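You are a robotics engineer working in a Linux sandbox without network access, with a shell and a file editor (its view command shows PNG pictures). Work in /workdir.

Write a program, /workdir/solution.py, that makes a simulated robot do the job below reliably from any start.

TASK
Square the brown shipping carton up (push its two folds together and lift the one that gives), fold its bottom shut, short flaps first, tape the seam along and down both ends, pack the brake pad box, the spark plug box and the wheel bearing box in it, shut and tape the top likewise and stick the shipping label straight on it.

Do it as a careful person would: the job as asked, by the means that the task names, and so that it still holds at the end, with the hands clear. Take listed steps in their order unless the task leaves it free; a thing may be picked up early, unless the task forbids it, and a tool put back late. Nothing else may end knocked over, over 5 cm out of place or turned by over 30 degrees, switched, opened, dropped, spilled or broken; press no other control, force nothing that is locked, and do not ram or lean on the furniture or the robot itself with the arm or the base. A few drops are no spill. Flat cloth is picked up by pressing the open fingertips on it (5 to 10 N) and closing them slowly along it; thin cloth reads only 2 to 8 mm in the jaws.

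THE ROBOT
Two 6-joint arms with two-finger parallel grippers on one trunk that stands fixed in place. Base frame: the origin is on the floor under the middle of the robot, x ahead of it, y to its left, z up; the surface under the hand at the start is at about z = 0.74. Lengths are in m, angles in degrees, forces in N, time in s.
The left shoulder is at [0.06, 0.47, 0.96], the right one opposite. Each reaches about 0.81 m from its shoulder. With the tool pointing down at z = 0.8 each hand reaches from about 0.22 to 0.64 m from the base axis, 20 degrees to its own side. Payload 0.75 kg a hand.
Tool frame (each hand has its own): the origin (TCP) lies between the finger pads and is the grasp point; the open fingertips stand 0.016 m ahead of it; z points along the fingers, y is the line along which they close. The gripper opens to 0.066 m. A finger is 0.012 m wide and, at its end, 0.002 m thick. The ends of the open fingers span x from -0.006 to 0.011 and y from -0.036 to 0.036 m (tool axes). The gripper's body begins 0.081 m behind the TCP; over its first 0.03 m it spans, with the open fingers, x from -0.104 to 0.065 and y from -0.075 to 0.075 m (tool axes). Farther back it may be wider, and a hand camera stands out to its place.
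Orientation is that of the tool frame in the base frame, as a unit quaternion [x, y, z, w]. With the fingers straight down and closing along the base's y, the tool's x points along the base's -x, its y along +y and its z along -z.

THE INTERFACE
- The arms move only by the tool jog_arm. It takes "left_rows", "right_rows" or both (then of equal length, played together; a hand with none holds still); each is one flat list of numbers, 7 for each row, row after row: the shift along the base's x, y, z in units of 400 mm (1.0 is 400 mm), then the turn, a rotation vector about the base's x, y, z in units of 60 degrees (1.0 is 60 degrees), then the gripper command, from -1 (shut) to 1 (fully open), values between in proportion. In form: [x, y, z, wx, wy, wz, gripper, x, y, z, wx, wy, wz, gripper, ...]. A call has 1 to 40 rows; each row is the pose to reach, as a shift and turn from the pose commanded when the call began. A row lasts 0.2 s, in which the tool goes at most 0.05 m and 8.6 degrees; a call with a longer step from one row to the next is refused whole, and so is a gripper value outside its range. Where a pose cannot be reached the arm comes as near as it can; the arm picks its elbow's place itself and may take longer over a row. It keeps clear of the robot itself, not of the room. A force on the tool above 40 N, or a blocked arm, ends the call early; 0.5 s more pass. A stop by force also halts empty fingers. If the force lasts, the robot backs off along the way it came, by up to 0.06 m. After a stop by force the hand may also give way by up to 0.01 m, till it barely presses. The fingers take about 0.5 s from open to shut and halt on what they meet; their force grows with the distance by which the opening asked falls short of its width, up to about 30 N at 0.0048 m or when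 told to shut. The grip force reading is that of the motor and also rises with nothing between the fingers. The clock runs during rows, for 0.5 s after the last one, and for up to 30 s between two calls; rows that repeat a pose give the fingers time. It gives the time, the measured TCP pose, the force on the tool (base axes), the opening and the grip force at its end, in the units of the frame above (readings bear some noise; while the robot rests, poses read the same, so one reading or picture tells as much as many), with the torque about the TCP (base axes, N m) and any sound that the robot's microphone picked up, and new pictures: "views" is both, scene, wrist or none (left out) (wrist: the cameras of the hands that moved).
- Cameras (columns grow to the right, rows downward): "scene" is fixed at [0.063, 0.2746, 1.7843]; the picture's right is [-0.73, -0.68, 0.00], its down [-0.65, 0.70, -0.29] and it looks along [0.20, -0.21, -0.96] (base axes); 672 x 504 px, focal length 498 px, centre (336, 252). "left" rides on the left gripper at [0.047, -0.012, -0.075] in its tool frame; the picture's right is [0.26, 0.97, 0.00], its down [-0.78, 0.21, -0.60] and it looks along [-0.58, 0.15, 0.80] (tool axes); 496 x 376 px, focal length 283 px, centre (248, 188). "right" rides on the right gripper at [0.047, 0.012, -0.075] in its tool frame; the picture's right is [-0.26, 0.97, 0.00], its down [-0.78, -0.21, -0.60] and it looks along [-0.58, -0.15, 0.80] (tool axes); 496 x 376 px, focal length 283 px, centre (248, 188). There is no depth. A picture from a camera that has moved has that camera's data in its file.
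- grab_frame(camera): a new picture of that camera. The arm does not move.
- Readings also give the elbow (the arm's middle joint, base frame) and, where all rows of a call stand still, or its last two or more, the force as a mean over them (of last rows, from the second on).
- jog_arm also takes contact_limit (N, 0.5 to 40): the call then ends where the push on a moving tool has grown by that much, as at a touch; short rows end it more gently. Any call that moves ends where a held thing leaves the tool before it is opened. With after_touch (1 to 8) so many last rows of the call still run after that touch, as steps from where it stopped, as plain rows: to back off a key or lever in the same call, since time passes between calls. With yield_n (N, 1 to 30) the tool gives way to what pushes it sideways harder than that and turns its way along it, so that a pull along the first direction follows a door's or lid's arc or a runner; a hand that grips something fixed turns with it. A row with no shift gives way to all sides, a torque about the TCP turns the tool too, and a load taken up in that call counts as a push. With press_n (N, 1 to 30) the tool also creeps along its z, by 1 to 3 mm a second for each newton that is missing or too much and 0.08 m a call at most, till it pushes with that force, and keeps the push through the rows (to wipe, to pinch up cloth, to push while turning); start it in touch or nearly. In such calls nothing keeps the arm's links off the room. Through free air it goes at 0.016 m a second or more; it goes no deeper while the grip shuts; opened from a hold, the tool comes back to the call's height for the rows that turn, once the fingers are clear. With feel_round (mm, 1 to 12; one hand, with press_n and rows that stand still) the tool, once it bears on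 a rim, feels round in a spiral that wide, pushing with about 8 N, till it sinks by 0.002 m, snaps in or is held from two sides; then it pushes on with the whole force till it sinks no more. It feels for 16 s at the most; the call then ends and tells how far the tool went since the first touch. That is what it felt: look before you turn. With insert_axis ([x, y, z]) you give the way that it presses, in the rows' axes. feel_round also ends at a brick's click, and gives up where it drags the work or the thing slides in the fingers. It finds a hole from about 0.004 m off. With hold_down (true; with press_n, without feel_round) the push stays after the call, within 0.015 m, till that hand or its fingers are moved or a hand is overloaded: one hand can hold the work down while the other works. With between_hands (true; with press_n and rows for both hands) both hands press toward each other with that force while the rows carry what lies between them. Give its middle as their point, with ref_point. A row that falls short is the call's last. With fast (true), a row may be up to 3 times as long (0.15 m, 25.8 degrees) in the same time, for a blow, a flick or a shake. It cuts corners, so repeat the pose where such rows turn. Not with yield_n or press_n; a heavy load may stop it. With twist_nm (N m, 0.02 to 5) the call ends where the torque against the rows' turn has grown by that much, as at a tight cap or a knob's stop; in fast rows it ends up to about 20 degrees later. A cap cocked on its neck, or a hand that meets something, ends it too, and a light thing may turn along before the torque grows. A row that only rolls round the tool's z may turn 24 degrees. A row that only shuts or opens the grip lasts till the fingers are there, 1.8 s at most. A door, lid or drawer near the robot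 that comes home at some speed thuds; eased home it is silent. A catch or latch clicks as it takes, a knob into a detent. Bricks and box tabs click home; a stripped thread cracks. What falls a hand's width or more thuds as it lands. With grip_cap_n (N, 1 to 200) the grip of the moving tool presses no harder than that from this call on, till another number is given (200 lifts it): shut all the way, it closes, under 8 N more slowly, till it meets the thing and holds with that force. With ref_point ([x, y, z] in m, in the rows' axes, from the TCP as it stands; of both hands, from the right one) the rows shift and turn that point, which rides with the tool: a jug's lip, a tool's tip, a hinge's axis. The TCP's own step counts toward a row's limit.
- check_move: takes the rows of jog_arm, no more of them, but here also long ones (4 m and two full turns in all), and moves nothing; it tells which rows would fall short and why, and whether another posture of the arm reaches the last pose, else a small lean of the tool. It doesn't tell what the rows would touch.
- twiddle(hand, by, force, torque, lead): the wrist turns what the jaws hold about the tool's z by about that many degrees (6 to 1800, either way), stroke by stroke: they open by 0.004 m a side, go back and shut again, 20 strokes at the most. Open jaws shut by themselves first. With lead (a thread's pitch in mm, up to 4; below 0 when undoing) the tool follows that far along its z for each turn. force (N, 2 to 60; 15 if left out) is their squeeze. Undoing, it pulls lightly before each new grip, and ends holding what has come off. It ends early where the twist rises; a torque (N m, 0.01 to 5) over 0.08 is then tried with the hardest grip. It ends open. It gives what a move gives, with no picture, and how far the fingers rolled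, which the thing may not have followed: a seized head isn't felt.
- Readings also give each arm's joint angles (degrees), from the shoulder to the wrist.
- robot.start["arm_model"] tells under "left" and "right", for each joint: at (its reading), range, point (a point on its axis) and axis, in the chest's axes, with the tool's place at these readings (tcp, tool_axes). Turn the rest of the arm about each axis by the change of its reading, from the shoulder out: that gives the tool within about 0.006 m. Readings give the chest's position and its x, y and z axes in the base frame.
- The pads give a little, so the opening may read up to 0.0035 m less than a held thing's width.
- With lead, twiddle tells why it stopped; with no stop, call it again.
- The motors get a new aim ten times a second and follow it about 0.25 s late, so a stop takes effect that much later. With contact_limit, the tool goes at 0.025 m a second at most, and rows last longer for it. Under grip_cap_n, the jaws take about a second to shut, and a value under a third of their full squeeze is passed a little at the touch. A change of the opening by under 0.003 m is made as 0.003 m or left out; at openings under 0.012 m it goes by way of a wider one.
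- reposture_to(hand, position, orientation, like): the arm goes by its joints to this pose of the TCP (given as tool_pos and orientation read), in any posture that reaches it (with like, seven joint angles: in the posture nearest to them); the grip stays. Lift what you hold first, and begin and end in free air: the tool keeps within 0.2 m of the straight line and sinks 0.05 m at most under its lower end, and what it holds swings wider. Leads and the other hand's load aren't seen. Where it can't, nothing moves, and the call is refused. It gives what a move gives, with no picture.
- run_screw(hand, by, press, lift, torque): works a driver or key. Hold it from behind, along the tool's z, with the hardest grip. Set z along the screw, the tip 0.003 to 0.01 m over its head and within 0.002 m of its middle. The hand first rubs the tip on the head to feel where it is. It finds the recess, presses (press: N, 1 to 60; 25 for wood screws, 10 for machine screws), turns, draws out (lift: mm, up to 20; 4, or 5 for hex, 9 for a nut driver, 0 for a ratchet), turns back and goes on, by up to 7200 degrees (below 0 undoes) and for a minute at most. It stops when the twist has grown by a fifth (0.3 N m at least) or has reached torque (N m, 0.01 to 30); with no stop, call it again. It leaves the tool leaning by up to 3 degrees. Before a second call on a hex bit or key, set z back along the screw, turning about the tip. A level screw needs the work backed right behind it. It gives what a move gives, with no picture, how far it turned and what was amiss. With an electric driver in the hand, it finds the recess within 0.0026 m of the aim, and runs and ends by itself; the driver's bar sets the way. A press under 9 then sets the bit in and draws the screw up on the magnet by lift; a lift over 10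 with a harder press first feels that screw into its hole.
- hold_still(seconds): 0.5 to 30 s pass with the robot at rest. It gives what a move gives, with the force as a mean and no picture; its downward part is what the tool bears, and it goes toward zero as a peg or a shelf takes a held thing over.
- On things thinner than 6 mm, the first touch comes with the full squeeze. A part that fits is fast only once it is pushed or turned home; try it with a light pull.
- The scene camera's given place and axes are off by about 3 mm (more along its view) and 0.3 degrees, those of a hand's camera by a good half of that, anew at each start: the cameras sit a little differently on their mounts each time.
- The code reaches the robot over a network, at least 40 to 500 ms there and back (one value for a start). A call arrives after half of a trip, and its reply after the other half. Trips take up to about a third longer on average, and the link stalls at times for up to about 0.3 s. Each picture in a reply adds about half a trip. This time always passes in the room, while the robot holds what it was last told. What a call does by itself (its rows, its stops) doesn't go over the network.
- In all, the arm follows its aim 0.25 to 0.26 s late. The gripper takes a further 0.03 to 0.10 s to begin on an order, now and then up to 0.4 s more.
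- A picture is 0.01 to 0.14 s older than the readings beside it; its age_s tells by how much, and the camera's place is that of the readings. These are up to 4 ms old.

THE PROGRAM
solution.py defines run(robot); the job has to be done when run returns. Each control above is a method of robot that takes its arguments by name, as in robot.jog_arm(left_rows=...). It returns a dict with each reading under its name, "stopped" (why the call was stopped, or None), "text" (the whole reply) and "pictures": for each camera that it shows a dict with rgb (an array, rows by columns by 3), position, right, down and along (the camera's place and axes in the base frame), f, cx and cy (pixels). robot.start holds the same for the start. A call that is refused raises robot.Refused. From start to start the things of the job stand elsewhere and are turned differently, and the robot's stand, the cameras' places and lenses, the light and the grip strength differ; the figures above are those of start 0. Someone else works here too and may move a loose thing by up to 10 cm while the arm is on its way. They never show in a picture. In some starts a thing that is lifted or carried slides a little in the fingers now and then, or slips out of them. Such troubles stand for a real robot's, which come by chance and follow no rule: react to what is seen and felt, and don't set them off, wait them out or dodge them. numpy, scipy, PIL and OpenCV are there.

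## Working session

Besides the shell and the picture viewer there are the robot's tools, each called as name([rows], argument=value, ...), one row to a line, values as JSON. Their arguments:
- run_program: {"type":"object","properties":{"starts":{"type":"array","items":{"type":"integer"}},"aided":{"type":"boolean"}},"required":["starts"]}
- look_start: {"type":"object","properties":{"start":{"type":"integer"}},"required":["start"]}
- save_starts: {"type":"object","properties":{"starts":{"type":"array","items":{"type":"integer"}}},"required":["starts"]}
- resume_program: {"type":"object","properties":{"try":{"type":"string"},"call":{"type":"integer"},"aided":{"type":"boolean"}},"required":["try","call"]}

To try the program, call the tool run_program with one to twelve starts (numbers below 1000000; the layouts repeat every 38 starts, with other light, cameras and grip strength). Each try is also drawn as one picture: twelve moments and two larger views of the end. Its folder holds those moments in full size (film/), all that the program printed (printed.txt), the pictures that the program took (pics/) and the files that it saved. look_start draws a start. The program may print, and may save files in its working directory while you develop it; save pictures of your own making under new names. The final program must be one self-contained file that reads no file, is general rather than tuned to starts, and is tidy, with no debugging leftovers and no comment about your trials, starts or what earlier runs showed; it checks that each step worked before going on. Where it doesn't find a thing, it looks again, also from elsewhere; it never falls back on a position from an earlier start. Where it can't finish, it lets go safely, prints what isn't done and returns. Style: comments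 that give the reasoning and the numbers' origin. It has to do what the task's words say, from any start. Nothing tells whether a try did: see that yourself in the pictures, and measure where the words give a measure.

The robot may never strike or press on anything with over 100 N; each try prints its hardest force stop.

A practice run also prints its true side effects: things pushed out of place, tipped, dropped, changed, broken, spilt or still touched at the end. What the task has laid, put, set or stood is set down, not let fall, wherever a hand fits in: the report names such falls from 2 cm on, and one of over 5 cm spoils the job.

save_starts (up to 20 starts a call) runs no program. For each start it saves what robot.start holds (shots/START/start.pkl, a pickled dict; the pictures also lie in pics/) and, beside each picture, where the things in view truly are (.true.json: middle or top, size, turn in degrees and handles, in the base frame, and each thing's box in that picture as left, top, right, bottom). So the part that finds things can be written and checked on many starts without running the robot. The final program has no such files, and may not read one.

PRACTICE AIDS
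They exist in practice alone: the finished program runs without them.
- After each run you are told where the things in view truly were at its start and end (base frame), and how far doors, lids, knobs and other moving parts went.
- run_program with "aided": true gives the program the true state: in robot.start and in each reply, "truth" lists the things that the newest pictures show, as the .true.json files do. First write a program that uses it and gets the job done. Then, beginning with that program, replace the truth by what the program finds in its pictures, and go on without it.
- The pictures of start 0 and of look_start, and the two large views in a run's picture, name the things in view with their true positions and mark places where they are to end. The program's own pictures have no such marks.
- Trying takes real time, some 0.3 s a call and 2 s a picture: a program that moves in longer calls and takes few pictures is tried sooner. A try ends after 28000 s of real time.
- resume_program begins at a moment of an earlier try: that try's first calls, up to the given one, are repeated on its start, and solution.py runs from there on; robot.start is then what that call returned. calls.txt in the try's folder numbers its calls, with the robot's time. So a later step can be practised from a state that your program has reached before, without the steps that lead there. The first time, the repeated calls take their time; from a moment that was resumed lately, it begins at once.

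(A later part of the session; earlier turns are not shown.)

```bash
cd /workdir && sed -n 1,340p src/p4_job.py
```

```text
# ------------------------------------------------------------------ the job

GUN_SEAT = tilt(0, 44, 180)
OPEN_FLAPS, SHORT_SHUT, RESTING, SHUT = (0, 0), (94, 0), (94, 53), (94, 90)     # the short and long flaps' angles
# Opening the carton: the angle of its walls, the left hand's lean, and the newtons along it and down,
# which balance its creases (0.42 N m in all) and its weight.
OPENING = [(2, 22, 0, 0), (2, 22, 14, 0), (8, 24, 14, 1), (16, 27, 13, 1.5), (22, 30, 12, 2), (32, 39, 9, 1.5),
           (44, 48, 7, 1), (56, 45, 7, 1), (68, 36, 6, 1.5), (80, 30, 5, 3), (92, 31, 4, 8)]


class Job:
    def __init__(self, robot):
        self.rig = Rig(robot)
        self.left, self.right = self.arms = self.rig.arms
        self.things = {}        # where the loose things were last seen
        self.carton = self.corner = self.work = self.edge = self.gun_home = self.seat = None
        self.hinge = BOTTOM_UP

    def both(self, poses, steps, **options):
        """Move both hands through poses(*step), which gives a waypoint for each."""
        way = [poses(*step) for step in steps]
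        self.rig.move({arm: [w[arm] for w in way] for arm in way[0]}, **{'touching': True, 'turn': 20, 'speed': 0.05, **options})

    def rise(self, height, *arms):
        self.rig.move({arm: (np.r_[arm.aim[0][:2], max(arm.aim[0][2], height)], None, None, np.zeros(3))
                       for arm in arms or self.arms})

    def park(self, *arms):
        """From here the arms hide nothing on the table from the scene camera."""
        poses = {arm: (np.array([0.22, 0.58 * arm.side, 1.06]), tilt(35 * arm.side, 0), OPEN) for arm in arms or self.arms}
        away = {arm: pose for arm, pose in poses.items() if np.linalg.norm(arm.pos - pose[0]) > 0.03}
        if away:
            self.rig.travel(away)

    def obstacles(self, *but):
        return [block for name, spot in self.things.items() if name not in but for block in blocks(name, spot)]

    # -------------------------------------------------------------- looking

    def scene(self):
        """A picture of the table with the arms out of the way."""
        self.park()
        return View(self.rig.look())

    def survey(self):
        view = self.scene()
        self.edge = find_table_edge(view)
        # Here both arms reach every step of the work, and the carton does not tip over the table's edge.
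        self.work = Spot((max(0.35, self.edge + 0.095), 0.005), -21)
        for name in ('gun', 'label', *BOXES):
            self.locate(name, view)
        return view

    def locate(self, name, view=None):
        """Where a loose thing is now. What the scene camera can't see is sought with the hands'
        cameras, beginning where the likeliest match was."""
        spot, share = find_thing(view or self.scene(), name)
        self.report(name, spot, share)  # DEBUG
        outlooks = [np.array([x, y * side, 1.05]) for x, y in ((0.3, 0.25), (0.42, 0.25), (0.3, 0.42), (0.42, 0.42)) for side in (1, -1)]
        outlooks.sort(key=lambda place: np.linalg.norm(place + 0.05 * X - spot.centre))
        while share < 0.5:
            if not outlooks:
                raise Trouble(f'the {name} is not to be seen')
            arm = self.left if outlooks[0][1] > 0 else self.right
            self.park(*(a for a in self.arms if a is not arm))
            self.rig.travel({arm: (outlooks.pop(0), tilt(0, -10), OPEN)})
            spot, share = find_thing(View(self.rig.look(arm.name)), name)
            self.report(name, spot, share)  # DEBUG
        self.things[name] = spot
        return spot

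    def look_closely(self, arm, colours, bodies, point):
        """Find a thing, given as its bodies where it is thought to be, with the camera of the hand that
        is about to take it. That cancels the errors of the scene camera and of the arm's readings.
        Gives what to add to a point of the thing, and to its yaw, to get the hand's aim."""
        shift, turn, share = View(self.rig.look(arm.name)).fit_pose(colours, bodies, point, (0.03, 0.03, 0.006, 3, 3, 8))
        if share < 0.5:
            raise Trouble('it is not where it was seen')
        return arm.pos + (point + shift - arm.pos) @ turned(np.eye(3), turn) - point, turn[2]

    def find_carton(self, flaps, near=None, view=None):
        view = view or self.scene()
        spot, corner, share = find_standing(view, near or self.carton, self.hinge, flaps)
        keep(view, view.fitted)  # DEBUG
        self.report('carton', spot, share, corner)  # DEBUG
        if share < 0.55:
            raise Trouble('the carton does not stand as it should')
        self.carton, self.corner = spot, corner
        return spot

    # -------------------------------------------------------------- squaring

    def find_lying(self):
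        spot, corner, share = find_lying(self.scene())
        self.report('lying', spot, share, corner)  # DEBUG
        if share < 0.5:
            raise Trouble('the carton is not to be seen on its side')
        return spot, corner

    def square(self):
        self.survey()
        carton, corner = self.find_lying()
        for _ in range(2):
            goal = self.room_to_square(carton)
            if corner > 15 or goal is carton:
                break
            print('goal', goal)  # DEBUG
            self.slide_flat(carton, goal)
            carton, corner = self.find_lying()
        self.push_open(carton, corner)
        self.stand_up(*self.find_lying())

    def in_folds(self, carton, corner, lean, along=0, down=0, outside=0.0, raised=(0, 0)):
        """Poses with the outer fingertips in the grooves of the two folds, pushing toward each other.
        Once the rising wall meets the left hand's inner fingertip, that one takes over."""
        def rising(angle):
            return cos(angle) * carton.u + sin(angle) * Z

        # The left hand needs room to lean, so it shoves the carton to the right while that is still easy.
        low = carton(np.interp(corner, [20, 44], [0, np.clip(carton.centre[1] + 0.03, 0, 0.05)]) - HALF_LONG, 0, TABLE + 0.003)
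        high = low + 2 * HALF_LONG * carton.u + 2 * HALF_WIDE * rising(corner)
        low = low + OPEN * (rising(max(lean, corner + 3.5)) - rising(lean))
        poses = {}
        for arm, place, angle, up in zip(self.arms, (low, high), (lean, 18), raised):
            inward = arm.side * carton.u
            axes = tilt(azimuth(inward), angle, -90 * arm.side)
            poses[arm] = (*at(place - outside * inward + up * Z, axes, jaw(axes, -inward)), OPEN,
                          along * inward - down * (arm is self.right) * Z)
        return poses

    def room_to_square(self, carton):
        """The place near the flat carton's own at which the hands get at both folds."""
        @functools.cache
        def hands(y):
            """Their low points on the way, from the middle of a carton that lies so far to the left."""
            spot = Spot((0, y), 0)
            poses = [self.in_folds(spot, 2, 22, outside=0.02)] + [self.in_folds(spot, *step) for step in OPENING]
            points = np.vstack([hand_points(*pose) for both in poses for pose in both.values()]) - spot.centre
            return points[points[:, 2] < TABLE + 0.09]

        obstacles = self.obstacles()
        board = np.vstack([corners(np.linspace(-1, 1, 21), [-1, 1], [0]), corners([-1, 1], np.linspace(-1, 1, 15), [0])])
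        board = board * [FLAT_SPAN, FLAT_DEPTH, 0] + [HALF_WIDE, 0, TABLE + 0.005]

        def placed(spot, points):
            return spot.centre + points @ rot(Z, spot.yaw).T

        def cost(spot):
            edge = placed(spot, board)
            short = (max(0, 0.012 - clearance(placed(spot, hands(spot.centre[1])), obstacles))
                     + max(0, 0.010 - clearance(np.vstack([edge, placed(carton.toward(spot, 0.5), board)]), obstacles))
                     + max(0, edge[:, 0].max() - farthest) + max(0, self.edge - 0.02 - edge[:, 0].min()))
            awkward = max(0, 0.35 - spot.centre[0]) + max(0, abs(spot.centre[1] - 0.04) - 0.07)       # for the arms
            moved = np.linalg.norm(spot.centre - carton.centre) + 0.002 * abs(spot.yaw - carton.yaw)
            return short + 0.3 * awkward + 0.03 * moved + 0.003 * (moved > 0) + 0.0005 * max(0, abs(spot.yaw + 90) - 10)

        farthest = max(0.56, placed(carton, board)[:, 0].max())     # the leaflet's stand begins at 0.59
        self.cost = cost  # DEBUG
        return min([carton] + [Spot(carton.centre + [dx, dy, 0], yaw) for dx in np.arange(-5, 4) * 0.025
                               for dy in np.arange(-7, 8) * 0.012 for yaw in [carton.yaw, *range(-104, -75, 7)]], key=cost)

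    def slide_flat(self, start, goal):
        """The pads grip the board better than the table does, as long as the hands are upright."""
        def on_top(spot, height, newtons):
            return {arm: (*at(spot(HALF_WIDE - 0.12 * arm.side, 0, TABLE + height), tilt(spot.yaw + 90, 0)), OPEN, -newtons * Z)
                    for arm in self.arms}

        self.rig.travel(on_top(start, 0.12, 0))
        self.rig.place(on_top(start, 0.03, 0))
        self.both(on_top, [(start, 0.01, 0), (start, 0.01, 6)], speed=0.03)
        self.both(on_top, [(goal, 0.01, 6), (goal, 0.01, 0), (goal, 0.03, 0)], speed=0.04, turn=10)
        self.rise(TABLE + 0.15)

    def push_open(self, carton, corner):
        """Push the folds together while lifting the right one, and lean the carton on past square,
        for its creases spring back by about 44 degrees."""
        rig, left, right = self.rig, self.left, self.right

        def beside(outside, raised):
            return self.in_folds(carton, 2, 22, 0, 0, outside, raised)

        rig.travel(beside(0.02, (0.13, 0.13)))
        rig.place(beside(0.02, (0.015, 0.012)), speed=0.1)
        rig.move(beside(0.02, (-0.008, -0.016)), speed=0.02, touching=True)
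        # Where the fingertips read when they are on the table tells their true height.
        raised = [(arm.pos + arm.axes @ jaw(arm.axes, arm.side * Y))[2] - TABLE for arm in self.arms]
        print('table', np.round(raised, 4))  # DEBUG
        for outside in (0.016, 0.012, 0.008, 0.004):
            rig.move(beside(outside, raised), speed=0.02)

        def hold(*step):
            return self.in_folds(carton, *step, 0.002, raised)

        def lean_on(steps, speed):
            poses = [hold(corner, 0, *newtons)[right] for corner, *newtons in steps]
            rig.move({right: [right.within_reach(*pose, about=jaw(pose[1], carton.u)) for pose in poses]}, speed=speed, touching=True)

        for step in OPENING:
            self.both(hold, [step])
            if step[0] > 30: self.check(step[0])  # DEBUG
        # From here on the push down keeps the carton from sliding, and the left hand is in the way.
        rig.move({left: (left.aim[0] - 0.025 * carton.u, None, None, np.zeros(3))}, speed=0.04, touching=True)
        self.check('off')  # DEBUG
        rig.move({left: (left.aim[0] + 0.14 * Z - 0.075 * carton.u, None)})
        lean_on([(102, 3, 8), (112, 2, 8), (122, 1, 8), (135, 1, 8)], 0.05)
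        self.check('deep')  # DEBUG
        rig.wait(20)
        lean_on([(122, 2, 6), (110, 2, 5), (98, 1, 4), (86, 1, 2), (76, 0, 0)], 0.08)
        self.check('back')  # DEBUG
        self.rise(TABLE + 0.24)

    def stand_up(self, lying, corner):
        """A quarter turn between the hands sets the carton on its top flaps. Lying crosswise on the
        walls, the jaws also keep the open carton from shearing."""
        start, end = lying.moved(0.1 * cos(corner), -0.021, 90), Spot((self.work.centre[0] + 0.07, -0.025), 0)
        self.quarter_turn(HALF_LONG, (start, 0.14, 3), (end, 0.161, 3), (-45, 45), 90, OPEN)
        self.find_carton(OPEN_FLAPS, end.moved(-0.054, 0, -90))

    # -------------------------------------------------------------- flaps

    def fold_short_flaps(self):
        """Both at once, so that the pushes cancel. A level push would shear the carton, whose
        corners are softer than the flaps' creases, so the fold is begun from above: the sloping
        back of a finger slides down the flap's edge. A crease springs back by 44 degrees, so the
        flaps are held well below level, or the long flaps would jam on them."""
        carton, rig, hinge = self.find_carton(OPEN_FLAPS), self.rig, self.hinge

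        def hands(angle, lean, back=0.0, newtons=4, gap=BOARD):
            """With back, the flap's edge lies that far up the finger; else the tip is on its face.
            The hands' rails pass each other only if the jaws are open or the hands lean outward."""
            poses, opening = {}, OPEN * (angle < 55)
            for arm in self.arms:
                out = -arm.side * carton.u
                point, normal = on_flap(carton, out, hinge, angle, FLAP if back else 0.055, gap)
                # Slanted by 13 degrees, the lump on the hand's side passes inside the upright long flap.
                axes = rot(carton.u, 13) @ tilt(azimuth(-out), lean, -90 * arm.side)
                push = -newtons * (unit(out + Z) if back else normal)
                poses[arm] = (*at(point, axes, jaw(axes, -out, back, opening)), opening, push)
            return poses

        plough = [(0, -12, 0.010, 0), (5, -12, 0.014, 3), (15, -12, 0.020, 3), (25, -12, 0.025, 3), (36, -12, 0, 3)]
        press = [(55, 12), (72, 16), (90, 17), (106, 16), (122, 14), (138, 9), (153, 2)]
        start = hands(0, -12, 0.01, 0, 0.02)
        rig.travel({arm: [(start[arm][0] + 0.04 * Z, start[arm][1], OPEN)] + [hands(*s)[arm] for s in press] for arm in self.arms})
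        rig.place(start, speed=0.08)
        self.both(hands, plough, speed=0.025)
        self.check('plough')  # DEBUG
        self.both(hands, press[:1], turn=10)
        self.check('shut')  # DEBUG
        self.both(hands, press[1:])
        self.check('deep')  # DEBUG
        rig.wait(14)
        self.both(hands, [(*s, 0, 0) for s in press[-2:0:-1]], speed=0.08)
        self.rise(hinge + FLAP + 0.05)
        self.check('short done')  # DEBUG

    def fold_long_flaps(self):
        """Both at once with the shut fingertips, and held shut long enough for the creases to set.
        They spring back to about 50 degrees, from where one hand can press both down."""
        carton, rig, hinge = self.find_carton(SHORT_SHUT), self.rig, self.hinge
        extra = {arm: np.zeros(3) for arm in self.arms}

        def hands(angle, radius, share=1.0, gap=BOARD):
            poses = {}
            for arm in self.arms:
                out = arm.side * carton.v
                point, normal = on_flap(carton, out, hinge, angle, radius, gap)
                axes = tilt(azimuth(-out) + 40 * (arm is self.left), np.interp(angle, [55, 82], [45, 50]))
                edge = TIP - 0.006 * np.clip(5 * axes[:, 0] @ normal, -1, 1) * X
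                moment = 0.4 * min(angle / 44, 1)       # N m, as a crease resists
                poses[arm] = (*at(point, axes, edge), 0.0, share * (extra[arm] - moment / radius * normal))
            return poses

        steps = [(10, 0.066), (20, 0.065), (30, 0.064), (42, 0.063), (55, 0.062), (70, 0.061), (82, 0.060), (90, 0.060)]
        rig.travel({arm: [hands(0, 0.125, 0, 0.035)[arm]] + [hands(*s)[arm] for s in steps] for arm in self.arms})
        rig.place(hands(0, 0.066, 0, 0.024), speed=0.08)
        self.both(hands, [(0, 0.066)], speed=0.02)
        for step in steps:
            self.both(hands, [step], speed=0.03 if step[0] < 60 else 0.05)
            self.check(step)  # DEBUG
            for arm in self.arms:       # creases differ: add the push that the hand's lag shows to be missing
                extra[arm] += 0.6 * np.linalg.solve(arm.give() + 0.001 * np.eye(3), arm.lag())
        rig.wait(14)
        self.both(hands, [(80, 0.06, 0.6), (65, 0.06, 0.25), (50, 0.06, 0), (30, 0.06, 0), (30, 0.075, 0, 0.03)])
        self.rise(hinge + FLAP + 0.05)
        self.check('long done')  # DEBUG

    # -------------------------------------------------------------- turning the carton

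    def bring_to_work(self):
        """Pinch a long flap and move the carton by it. The hands reach the long flaps and the seam
        only when the seam points away from the robot."""
        rig, hand = self.rig, self.right

        def pinch(carton, height, opening):
            return carton(0, -HALF_WIDE, self.hinge + height), tilt(carton.yaw + 180, 22), opening

        for _ in range(3):
            start = self.find_carton(OPEN_FLAPS)
            if np.linalg.norm(start.centre - self.work.centre) < 0.016 and abs(start.yaw - self.work.yaw) < 5:
                return
            # Dragging shears the carton; going a little too far and back undoes that.
            way = [pinch(start.toward(self.work, f), 0.0685, 0.0) for f in [*np.linspace(0, 1.2, 13), 1]]
            rig.travel({hand: [pinch(start, 0.135, OPEN)] + way})
            rig.place({hand: pinch(start, 0.0675, OPEN)}, speed=0.08)
            rig.grip(hand, 0)
            rig.move({hand: way}, turn=20, speed=0.05, touching=True)
            rig.grip(hand, 0.04)
            self.rise(self.hinge + 0.135, hand)
            self.carton = self.work
        self.find_carton(OPEN_FLAPS)

    def quarter_turn(self, half, first, last, rolls, by, left_opening):
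        """Clamp the carton between the hands, turn it and set it down. First and last are the grip's
        spot and height and the hands' pitch. The hands are never quite square to the walls: with
        their jaws parallel, only one fingertip of each may touch, and the carton would swing between
        these two. So the jaws lie crosswise, or one hand is shut."""
        def clamp(share, lift=0.0, gap=0.0, newtons=0):
            grip, pitch, poses = first[0].toward(last[0], share), first[2] + share * (last[2] - first[2]), {}
            # Following this height, the edge over which the carton tips stays level.
            height = TABLE + first[1] * cos(90 * share) + last[1] * sin(90 * share) + lift
            for arm, roll, opening in zip(self.arms, rolls, (left_opening, OPEN)):
                out = arm.side * grip.v
                axes = rot(grip.v, roll + by * share) @ tilt(azimuth(-out), 90)
                axes = rot(grip.u, arm.side * pitch) @ axes
                poses[arm] = (*at(grip(0, 0, height) + (half + BOARD + gap) * out, axes), opening, -newtons * out)
            return poses

        turn = [(share, 0.022, 0, 9) for share in np.linspace(0, 1, 7)]
        self.rig.travel({arm: [clamp(0, 0.12, 0.03)[arm]] + [clamp(*step)[arm] for step in turn] for arm in self.arms})
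        self.rig.place(clamp(0, 0, 0.025))
        self.both(clamp, [(0,), (0, 0, 0, 9)], speed=0.03)
        self.check('clamped')  # DEBUG
        self.both(clamp, turn, speed=0.06, turn=25)
        self.check('turned')  # DEBUG
        self.both(clamp, [(1, -0.008, 0, 9), (1, -0.008), (1, 0, 0.03)], speed=0.03)
        self.check('quarter')  # DEBUG
        self.rise(TABLE + 0.32)
```

```bash
cd /workdir && sed -n 340,680p src/p4_job.py
```

```text
        self.rise(TABLE + 0.32)

    def turn_over(self):
        """Two quarter turns about the carton's width, with a look and a new grip in between.
        Where the taped seam is tells how far the carton has got."""
        for _ in range(5):
            view = self.scene()
            on_end, end_fit = find_on_end(view, self.work)
            flat, _, flat_fit = find_standing(view, self.work, BOTTOM_UP, SHUT)
            face = -(WALL + FLAP + BOARD) / 2
            end_fit *= taped(view, on_end(face, 0, TABLE + 0.02), on_end(face, 0, TABLE + 0.23), on_end.v)
            flat_fit *= taped(view, flat(-0.11, 0, BOTTOM_UP + BOARD), flat(0.11, 0, BOTTOM_UP + BOARD), flat.v)
            print('fits', end_fit, flat_fit)  # DEBUG
            if max(end_fit, flat_fit) < 0.4:
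                self.hinge = UPRIGHT
                self.find_carton(OPEN_FLAPS, self.work, view)
                return
            if flat_fit > end_fit:
                self.quarter_turn(HALF_WIDE, (flat.moved(0.015), 0.148, 3), (self.work.moved(-0.025, 0, 12), 0.139, 3), (45, 45), -90, 0.0)
            else:       # this grip ends at the walls' rim, as high as it can be, for the hands to stay off the table
                self.quarter_turn(HALF_WIDE, (on_end, 0.145, 2), (self.work.moved(-0.021, 0, 3), 0.0955, 11), (90, 90), -90, 0.0)
        raise Trouble('the carton does not turn over')

    # -------------------------------------------------------------- tape

    def take_gun(self):
        """The gun's weight turns it in the jaws till its handle rests on the hand's body, with the
        hand leaning some 44 degrees to it; taken at 33 degrees, it hardly swings. The wrist is all but
        straight here, so the hand goes by its joints as far as it can."""
        rig, hand, gun = self.rig, self.right, self.locate('gun')
        grip, axes = gun(*GUN_GRIP[:2], GUN_MIDDLE + GUN_GRIP[2]), tilt(gun.yaw, 33, 180)

        def above(*heights):
            return {hand: [(grip + height * Z, axes) for height in heights]}

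        rig.travel(above(0.18, 0.06, 0.04, 0.02, 0))
        rig.travel(above(0.06, 0.04, 0.02, 0))
        shift, turn = self.look_closely(hand, ['red'], gun_bodies(*gun.centre[:2], gun.yaw), grip)
        grip, axes = grip + shift, rot(Z, turn) @ axes
        rig.place(above(0.04), speed=0.1)
        rig.place(above(0), speed=0.05)
        rig.grip(hand, 0)
        show(hand); print('width', hand.width)  # DEBUG
        if abs(hand.width - 0.022) > 0.004:
            raise Trouble('the hand missed the handle')
        self.gun_home = self.gun_home or Spot(np.maximum(grip[:2], [0.362, -1]), gun.yaw + turn)      # nearer, the hand meets the platform
        hand.holding, self.seat = 'gun', GUN_SEAT
        rig.move({hand: (grip + 0.06 * Z, axes, None, 3 * Z)}, speed=0.05, touching=True)
        hand.push = np.zeros(3)
        hand.contact = GUN_SEAT.T @ (GUN_ROLLER - GUN_GRIP)
        hand.load, hand.load_at = GUN_WEIGHT, GUN_SEAT.T @ (0.03 * X - GUN_GRIP)
        rig.travel({hand: (grip + 0.3 * Z, axes)})

    def return_gun(self):
        rig, hand, grip, axes = self.rig, self.right, self.gun_home(0, 0, GUN_MIDDLE + GUN_GRIP[2]), rot(Z, self.gun_home.yaw) @ self.seat
        for heights in ((0.3, 0.06, 0.04, 0.02, 0), (0.06, 0.04, 0.02, 0)):
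            rig.travel({hand: [(grip + height * Z, axes) for height in heights]})
        rig.place({hand: (grip + 0.03 * Z, axes)}, speed=0.1)
        hand.load, hand.contact, hand.holding = 0.0, TIP, None
        rig.move({hand: (grip - 0.003 * Z, axes)}, speed=0.02, touching=True)
        rig.grip(hand, OPEN)
        rig.move({hand: (grip + 0.06 * Z, axes)}, speed=0.1)
        rig.travel({hand: (grip + 0.2 * Z, axes)})

    def tape_seam(self):
        """Up the far wall, along the seam and down the near wall, while the left hand holds the flaps
        down. The tape takes hold from about 5 N on a wall and 9 N on the springy top, with the roller
        within some 15 mm of the seam. It is heard to rip off the roll every 20 mm, and to snap when cut.
        The gun can swing in the jaws so that its roller goes to the right; to the left, its handle
        meets the hand's body. So it is pushed to that stop first, and steered toward it on the way."""
        carton, rig, left, right = self.find_carton(RESTING), self.rig, self.left, self.right
        top, end = self.hinge + BOARD, HALF_LONG + BOARD + ROLLER_RADIUS
        upright = np.c_[-Z, carton.u, -carton.v]
        off = np.zeros(3)       # what to add to the roller's place to get the arm's aim

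        def astride(height, newtons=0):
            return (*at(carton(-0.03 - height / 2, 0, top + height), tilt(carton.yaw, 38), TIP + 0.004 * X), OPEN, -newtons * Z)

        def beside(height, newtons=0):
            return (*at(carton(-0.03, 0.06, top + height), tilt(carton.yaw - 50, 45), TIP + 0.004 * X), 0.0, -newtons * Z)

        def roller(along, height, rake, forward=0, down=0, steer=0, across=0.0):
            """Rake: how far the handle leans ahead of the roller, from upright."""
            axes = rot(Z, -steer) @ upright @ rot(Z, rake) @ self.seat
            return (*at(carton(along, across, top + height) + off, axes, right.contact), None, forward * carton.u - down * Z)

        def roll(*steps, speed=0.03, wait=0):
            rig.heard.clear()
            rig.move({right: [roller(*s) for s in steps]}, speed=speed, turn=15, touching=True, wait=wait)
            self.check_gun(steps[-1], top)  # DEBUG
            return list(rig.heard)

        def feel(direction):
            off[:] -= direction * (right.lag() @ direction)

        def sight():
            """The left hand's camera looks along the seam, and sees the roller over its far end."""
            rig.place({right: roller(0.125, 0.04, 0)})
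            self.check_gun('sight', top)  # DEBUG
            view = View(rig.look('left'), carton(-0.02, 0, top) + corners(np.arange(-3, 4), [-2, -1, 1, 2], [0]) @ rot(Z, carton.yaw).T * 0.008)
            if not view.settle_on_seam(carton, top):
                raise Trouble('the flaps do not lie flat')
            place = carton(0.125, 0, top + 0.04)
            shift, turn, share = view.fit_pose(['tape', 'yellow', 'red'], [place + body @ upright.T for body in tape_bodies()],
                                               place, (0.008, 0.025, 0.015, 8, 2, 2))
            if share < 0.5:
                return np.inf
            self.seat = rot(Y, -turn @ carton.u) @ self.seat
            right.contact = self.seat.T @ (GUN_ROLLER - GUN_GRIP)
            off[:] = right.point() - place - shift
            off[:] -= (off @ carton.u) * carton.u
            return abs(shift @ carton.v)

        self.take_gun()
        rig.travel({right: [roller(0.125, 0.12, 0), roller(end, 0, 0), roller(0, 0, 8, 0, 0, 8), roller(-end, -0.07, 56)]})
        rig.travel({left: astride(0.12)})
        rig.place({left: astride(0.055)}, speed=0.1)
        rig.move({left: [astride(0.035, 1), astride(0, 12), astride(0, 18)]}, speed=0.03, touching=True)
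        sight()
        rig.place({right: roller(0.09, 0.03, 8, across=-0.045)}, within=0.003)
        roll((0.09, 0.004, 8, 0, 5, 0, -0.045), (0.09, 0.004, 8, 0, 5, 0, -0.085), (0.09, 0.035, 8, 0, 0, 0, -0.085))
        if not any(sight() < 0.008 for _ in range(3)):
            raise Trouble('the gun does not sit in the hand as it should')

        # The gun must never move back, or it tears the tape off; coming from below takes up the joints' slack.
        rig.move({right: [roller(end + 0.035, 0.03, 0), roller(end + 0.035, -0.064, 0)]}, speed=0.1)
        rig.place({right: roller(end + 0.02, -0.048, 0)}, within=0.002, speed=0.05)
        for newtons, height in ((3, -0.047), (5, -0.045), (6.5, -0.043), (8, -0.04), (9, -0.036)):
            if 'rip' in roll((end, height, 0, -newtons), speed=0.02, wait=2):
                break
        else:
            roll((end + 0.035, height, 0), (end + 0.035, 0.04, 0))
            raise Trouble('the tape does not take hold')
        roll((end, 0.0, 0, -np.clip(newtons + 1, 6, 8)), (end, 0.012, 0, -3), (end - 0.005, 0.028, 3), (0.115, 0.028, 8, 0, 0, 8))

        # A steep rake under this load twists the handle in the jaws, so it comes as late as it can.
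        roll((0.113, 0.008, 8, 0, 9, 8), (0.085, 0.008, 8, -2, 9, 8))
        feel(Z)
        roll((0.055, 0.008, 8, -2, 9, 8))
        rig.move({left: [astride(0), astride(0.045)]}, speed=0.05)
        rig.move({left: [beside(0.045), beside(0.002)]}, speed=0.06)
        rig.move({left: beside(0, 16)}, touching=True)
        for along in (0.0, -0.07):
            roll((along, 0.008, 8, -2, 9, 8))
            feel(Z)
        roll((-0.1, 0.008, 50, -1, 9, 11))
        on_top = right.point()[2]
        for along in np.arange(-0.108, -0.17, -0.008):     # till it runs off the top
            roll((along, 0.008, 50, -1, 9, 11))
            if right.point()[2] < on_top - 0.01:
                break
        feel(carton.u)

        off += 0.005 * carton.v     # the wall's push twists the gun in the jaws, by about this much to the right
        heard = roll((along, -0.012, 56, 1))
        for newtons in (5, 5, 6):
            heard += roll((along, -0.012, 56, newtons))
            feel(carton.u)
        last = -0.012, 56
        # Brought upright, the gun sets its blade on the tape, 25 mm behind the roller.
        for height, rake in ((-0.024, 56), (-0.036, 56), (-0.048, 56), (-0.058, 56), (-0.058, 48), (-0.058, 40), (-0.058, 30)):
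            if 'snap' not in heard:
                heard += roll((along, height, rake, 6))
                last = height, rake
        roll((along, *last), (along - 0.03, last[0], 35))
        roll((along - 0.03, 0.04, 30), speed=0.06)
        rig.move({left: [beside(0), beside(0.08)]}, speed=0.06)
        rig.move({right: roller(-end, 0.08, 20)})
        self.park(left)
        self.return_gun()
        self.check_tape()

    def check_tape(self):
        view, top = self.scene(), self.hinge + BOARD
        carton, wall = self.find_carton(SHUT, view=view), -HALF_LONG - BOARD
        self.show_tape(view)  # DEBUG
        if taped(view, carton(-0.11, 0, top), carton(0.11, 0, top), carton.v) < 0.9:
            raise Trouble('the tape does not cover the seam')
        if taped(view, carton(wall, 0, top - 0.005), carton(wall, 0, top - 0.05), carton.v) < 0.5:
            raise Trouble('the tape does not reach down the near end')

    # -------------------------------------------------------------- packing

    def grasp_for(self, name, box):
        """The hand, the yaw and the shift along the box with which most room is left round the hand."""
        length, width, _ = BOXES[name]
        arm = self.left if box.centre[1] > 0 else self.right
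        obstacles = self.obstacles(name) + [PLATFORM, Block(self.carton, 2 * HALF_LONG + 0.01, 2 * HALF_WIDE + 0.01, UPRIGHT + FLAP)]
        choices = []
        for turn in range(0, 360, 90 if length == width else 180):
            for shift in (0, -0.012, 0.012):
                spot = box.moved(0, 0, turn).moved(shift)
                poses = [(spot(0, 0, TABLE + height), tilt(spot.yaw, 0), min(width + 0.016, OPEN)) for height in (0.024, 0.05, 0.08, 0.14)]
                room = clearance(np.vstack([hand_points(*pose) for pose in poses]), obstacles)
                twist = abs(wrap(spot.yaw - azimuth(box.centre - arm.shoulder)))
                choices.append((min(room, 0.012) - 0.2 * abs(shift) - twist * 1e-5 - (twist > 160), room, spot, shift))
        return (arm, *max(choices, key=lambda c: c[0])[1:])

    def slide_box(self, name, box):
        """Draw a box that stands too near something out into the open, with the fingertips on its top."""
        rig, arm = self.rig, self.grasp_for(name, box)[0]
        length, width, height = BOXES[name]
        obstacles = self.obstacles(name) + [PLATFORM, Block(self.carton, 2 * HALF_LONG + 0.01, 2 * HALF_WIDE + 0.01, UPRIGHT + FLAP)]

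        def on_top(spot, above=0.0, newtons=0):
            return (*at(spot(0, 0, TABLE + height + above), tilt(spot.yaw, 0)), 0.0, -newtons * Z)

        def room(spot):
            return min(clearance(hand_points(*on_top(spot)), obstacles), 0.015) - 1e-5 * abs(wrap(spot.yaw - azimuth(box.centre - arm.shoulder)))

        def merit(shift):
            path = np.vstack([cuboid(Spot(box.centre + f * shift, box.yaw), length, width, TABLE + 0.01, TABLE + 0.02) for f in (0.3, 0.6, 1)])
            return (min(self.grasp_for(name, Spot(box.centre + shift, box.yaw))[1], 0.02) + min(clearance(path, obstacles), 0.005)
                    + min(path[:, 0].min() - self.edge, 0) - 0.05 * np.linalg.norm(shift))

        press = max((box.moved(along, 0, turn) for along in (0, -0.2 * length, 0.2 * length) for turn in range(0, 360, 45)), key=room)
        shift = max((distance * heading(a) for distance in (0.025, 0.05) for a in range(0, 360, 30)), key=merit)
        goal = Spot(press.centre + shift, press.yaw)
        print('slide box', box, press, np.round(shift, 3), room(press), merit(shift))  # DEBUG
        rig.travel({arm: on_top(press, 0.2)})
        rig.place({arm: on_top(press, 0.02)})
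        rig.move({arm: [on_top(press), on_top(press, 0, 4), on_top(goal, 0, 4), on_top(goal), on_top(goal, 0.02)]}, speed=0.03, touching=True)
        self.rise(1.0, arm)

    def pack(self, name, side, floor):
        """The hand's rail (0.15 m) only just fits across the carton (0.17 m). Leaning the hand
        sideways puts the box down beside the middle, so that there is room for two rows."""
        rig, (length, width, height) = self.rig, BOXES[name]
        carton = self.find_carton(OPEN_FLAPS)
        for slides_left in (2, 1, 0):
            box = self.locate(name)
            arm, room, spot, along = self.grasp_for(name, box)
            print('grasp', arm.name, round(room, 3), spot, along)  # DEBUG
            if room > 0.004 or not slides_left:
                break
            self.slide_box(name, box)
        grip, axes, opening = spot(0, 0, TABLE + 0.024), tilt(spot.yaw, 0), min(width + 0.016, OPEN)
        rig.travel({arm: [(grip + 0.22 * Z, axes, OPEN), (grip, axes)]})
        rig.place({arm: (grip + 0.075 * Z, axes)})
        shift, turn = self.look_closely(arm, [BOX_COLOURS[name], 'white'], [cuboid(box, length, width, TABLE, TABLE + height)], grip)
        grip, axes = grip + shift, rot(Z, turn) @ axes
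        rig.place({arm: (grip + 0.035 * Z, axes, opening)}, speed=0.08)
        rig.place({arm: (grip, axes)}, speed=0.05)
        rig.grip(arm, 0, 12)
        print(name, arm.width)  # DEBUG
        if abs(arm.width - width) > 0.005:
            raise Trouble('the hand missed the box')
        arm.holding = name
        rig.move({arm: (grip + 0.22 * Z, axes)})
        axes = rot(carton.u, side * 20) @ tilt(carton.yaw, 0)
        low = floor + 0.024 * cos(20) + width / 2 * sin(20)

        def inside(across, height):
            return carton(along - 0.003, side * across, height), axes

        rig.travel({arm: [inside(0.022, 0.985), inside(0.032, low)]})
        rig.place({arm: inside(0.022, 0.97)})
        for step in ((0.022, 0.9), (0.032, 0.86), (0.032, low - 0.005)):
            rig.move({arm: inside(*step)}, speed=0.05, touching=True)
            show(arm)  # DEBUG
        self.check('down', arm.name, name)  # DEBUG
        arm.holding = None
        rig.grip(arm, OPEN)
        rig.move({arm: [inside(0.024, low + 0.025), inside(0.028, 0.86), inside(0.022, 0.9), inside(0.022, 0.985)]}, speed=0.08)
        self.check('packed', arm.name, 'box')  # DEBUG
        del self.things[name]

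    # -------------------------------------------------------------- the label

    def stick_label(self):
        """Pinch the end that stands out over the feeder, lay the other end on a long flap, and hold
        it there with the right hand while the left one comes off the glue. Then wipe it down."""
        rig, left, right, top, shelf = self.rig, self.left, self.right, UPRIGHT + BOARD, TABLE + FEEDER[2]
        carton, label = self.find_carton(SHUT), self.locate('label')
        shift, turn = np.zeros(3), 0.0

        def hold(spot, along, height, opening=None):
            """The hand comes from 45 degrees aside, where its rail passes the carton's edge."""
            return (*at(spot(along, 0, height) + shift, tilt(spot.yaw + turn, 65, 90) @ rot(Y, 45)), opening)

        rig.travel({left: [hold(label, -0.1, shelf + 0.2, OPEN), hold(label, -0.046, shelf)]})
        rig.place({left: hold(label, -0.1, shelf + 0.025)}, speed=0.1)
        shift, turn = self.look_closely(left, ['white'], [cuboid(label, *LABEL, shelf, shelf)], label(-0.046, 0, shelf))
        rig.place({left: hold(label, -0.085, shelf, 0.03)}, speed=0.08)
        rig.place({left: hold(label, -0.046, shelf)}, speed=0.04)
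        rig.grip(left, 0)
        rig.move({left: [hold(label, -0.04, shelf + 0.03), hold(label, -0.02, shelf + 0.08), hold(label, -0.02, shelf + 0.15)]},
                 speed=0.05, touching=True)
        self.check('lifted', 'scene', 'label')  # DEBUG
        goal = carton.moved(0, 0.043)
        rig.travel({left: hold(goal, -0.017, top + 0.12)})
        rig.place({left: hold(goal, -0.017, top + 0.095)})
        self.check('hover', 'scene', 'ship')  # DEBUG
        # The label hangs at 45 degrees; its far end stays put while the hand sinks round it.
        rig.move({left: [hold(goal, -0.017, top + 0.07), hold(goal, -0.03, top + 0.052), hold(goal, -0.032, top + 0.049)]},
                 speed=0.03, touching=True)

        def dab(across, height, newtons=0):
            return (*at(goal(0.04, across, top + height), tilt(carton.yaw + 120, 20 - 220 * across)), 0.0, -newtons * Z)

        def wipe(along, opening, height=0.0, newtons=0):
            return (*at(goal(along, 0, top + height), tilt(carton.yaw, 35), TIP + 0.004 * X), opening, -newtons * Z)

        rig.travel({right: dab(0, 0.09)})
        rig.move({right: [dab(0, 0.012), dab(0, 0, 4)]}, speed=0.04, touching=True)
        self.check('dab', 'scene', 'ship')  # DEBUG
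        rig.grip(left, 0.014)
        rig.move({left: [hold(goal, -0.075, top + 0.048), hold(goal, -0.10, top + 0.09)]}, speed=0.03, touching=True)
        rig.move({right: [dab(0, 0), dab(0, 0.025), dab(-0.1, 0.025), dab(-0.1, 0.008), dab(-0.1, 0, 10)]}, speed=0.05, touching=True)
        rig.travel({left: wipe(0.03, 0.016, 0.07)})
        for opening in (0.016, 0.05):
            rig.move({left: [wipe(0.03, opening, 0.03)]})
            rig.move({left: [wipe(0.045, opening, 0.01), wipe(0.045, opening, 0, 3), wipe(-0.055, opening, 0, 3), wipe(-0.055, opening),
                             wipe(-0.055, opening, 0.03)]}, speed=0.04, touching=True)
            self.check('wiped', 'scene', 'ship')  # DEBUG
        rig.move({right: [dab(-0.1, 0), dab(-0.1, 0.03)]}, speed=0.05)
        self.rise(top + 0.12)
        self.park()
        self.check('end', 'scene', 'ship')  # DEBUG

    def steps(self):
        return [('square the carton up', self.square),
                ('turn it', self.bring_to_work),
                ("fold the bottom's short flaps", self.fold_short_flaps),
                ("fold the bottom's long flaps", self.fold_long_flaps),
                ('tape the bottom', self.tape_seam),
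                ('turn the carton over', self.turn_over),
                ('set it straight', self.bring_to_work),
                ('pack the brake pad box', lambda: self.pack('brake pad box', -1, FLOOR)),
                ('pack the spark plug box', lambda: self.pack('spark plug box', 1, FLOOR)),
                ('pack the wheel bearing box', lambda: self.pack('wheel bearing box', 1, FLOOR + BOXES['spark plug box'][2])),
                ("fold the top's short flaps", self.fold_short_flaps),
                ("fold the top's long flaps", self.fold_long_flaps),
                ('tape the top', self.tape_seam),
                ('stick the label on', self.stick_label)]
```

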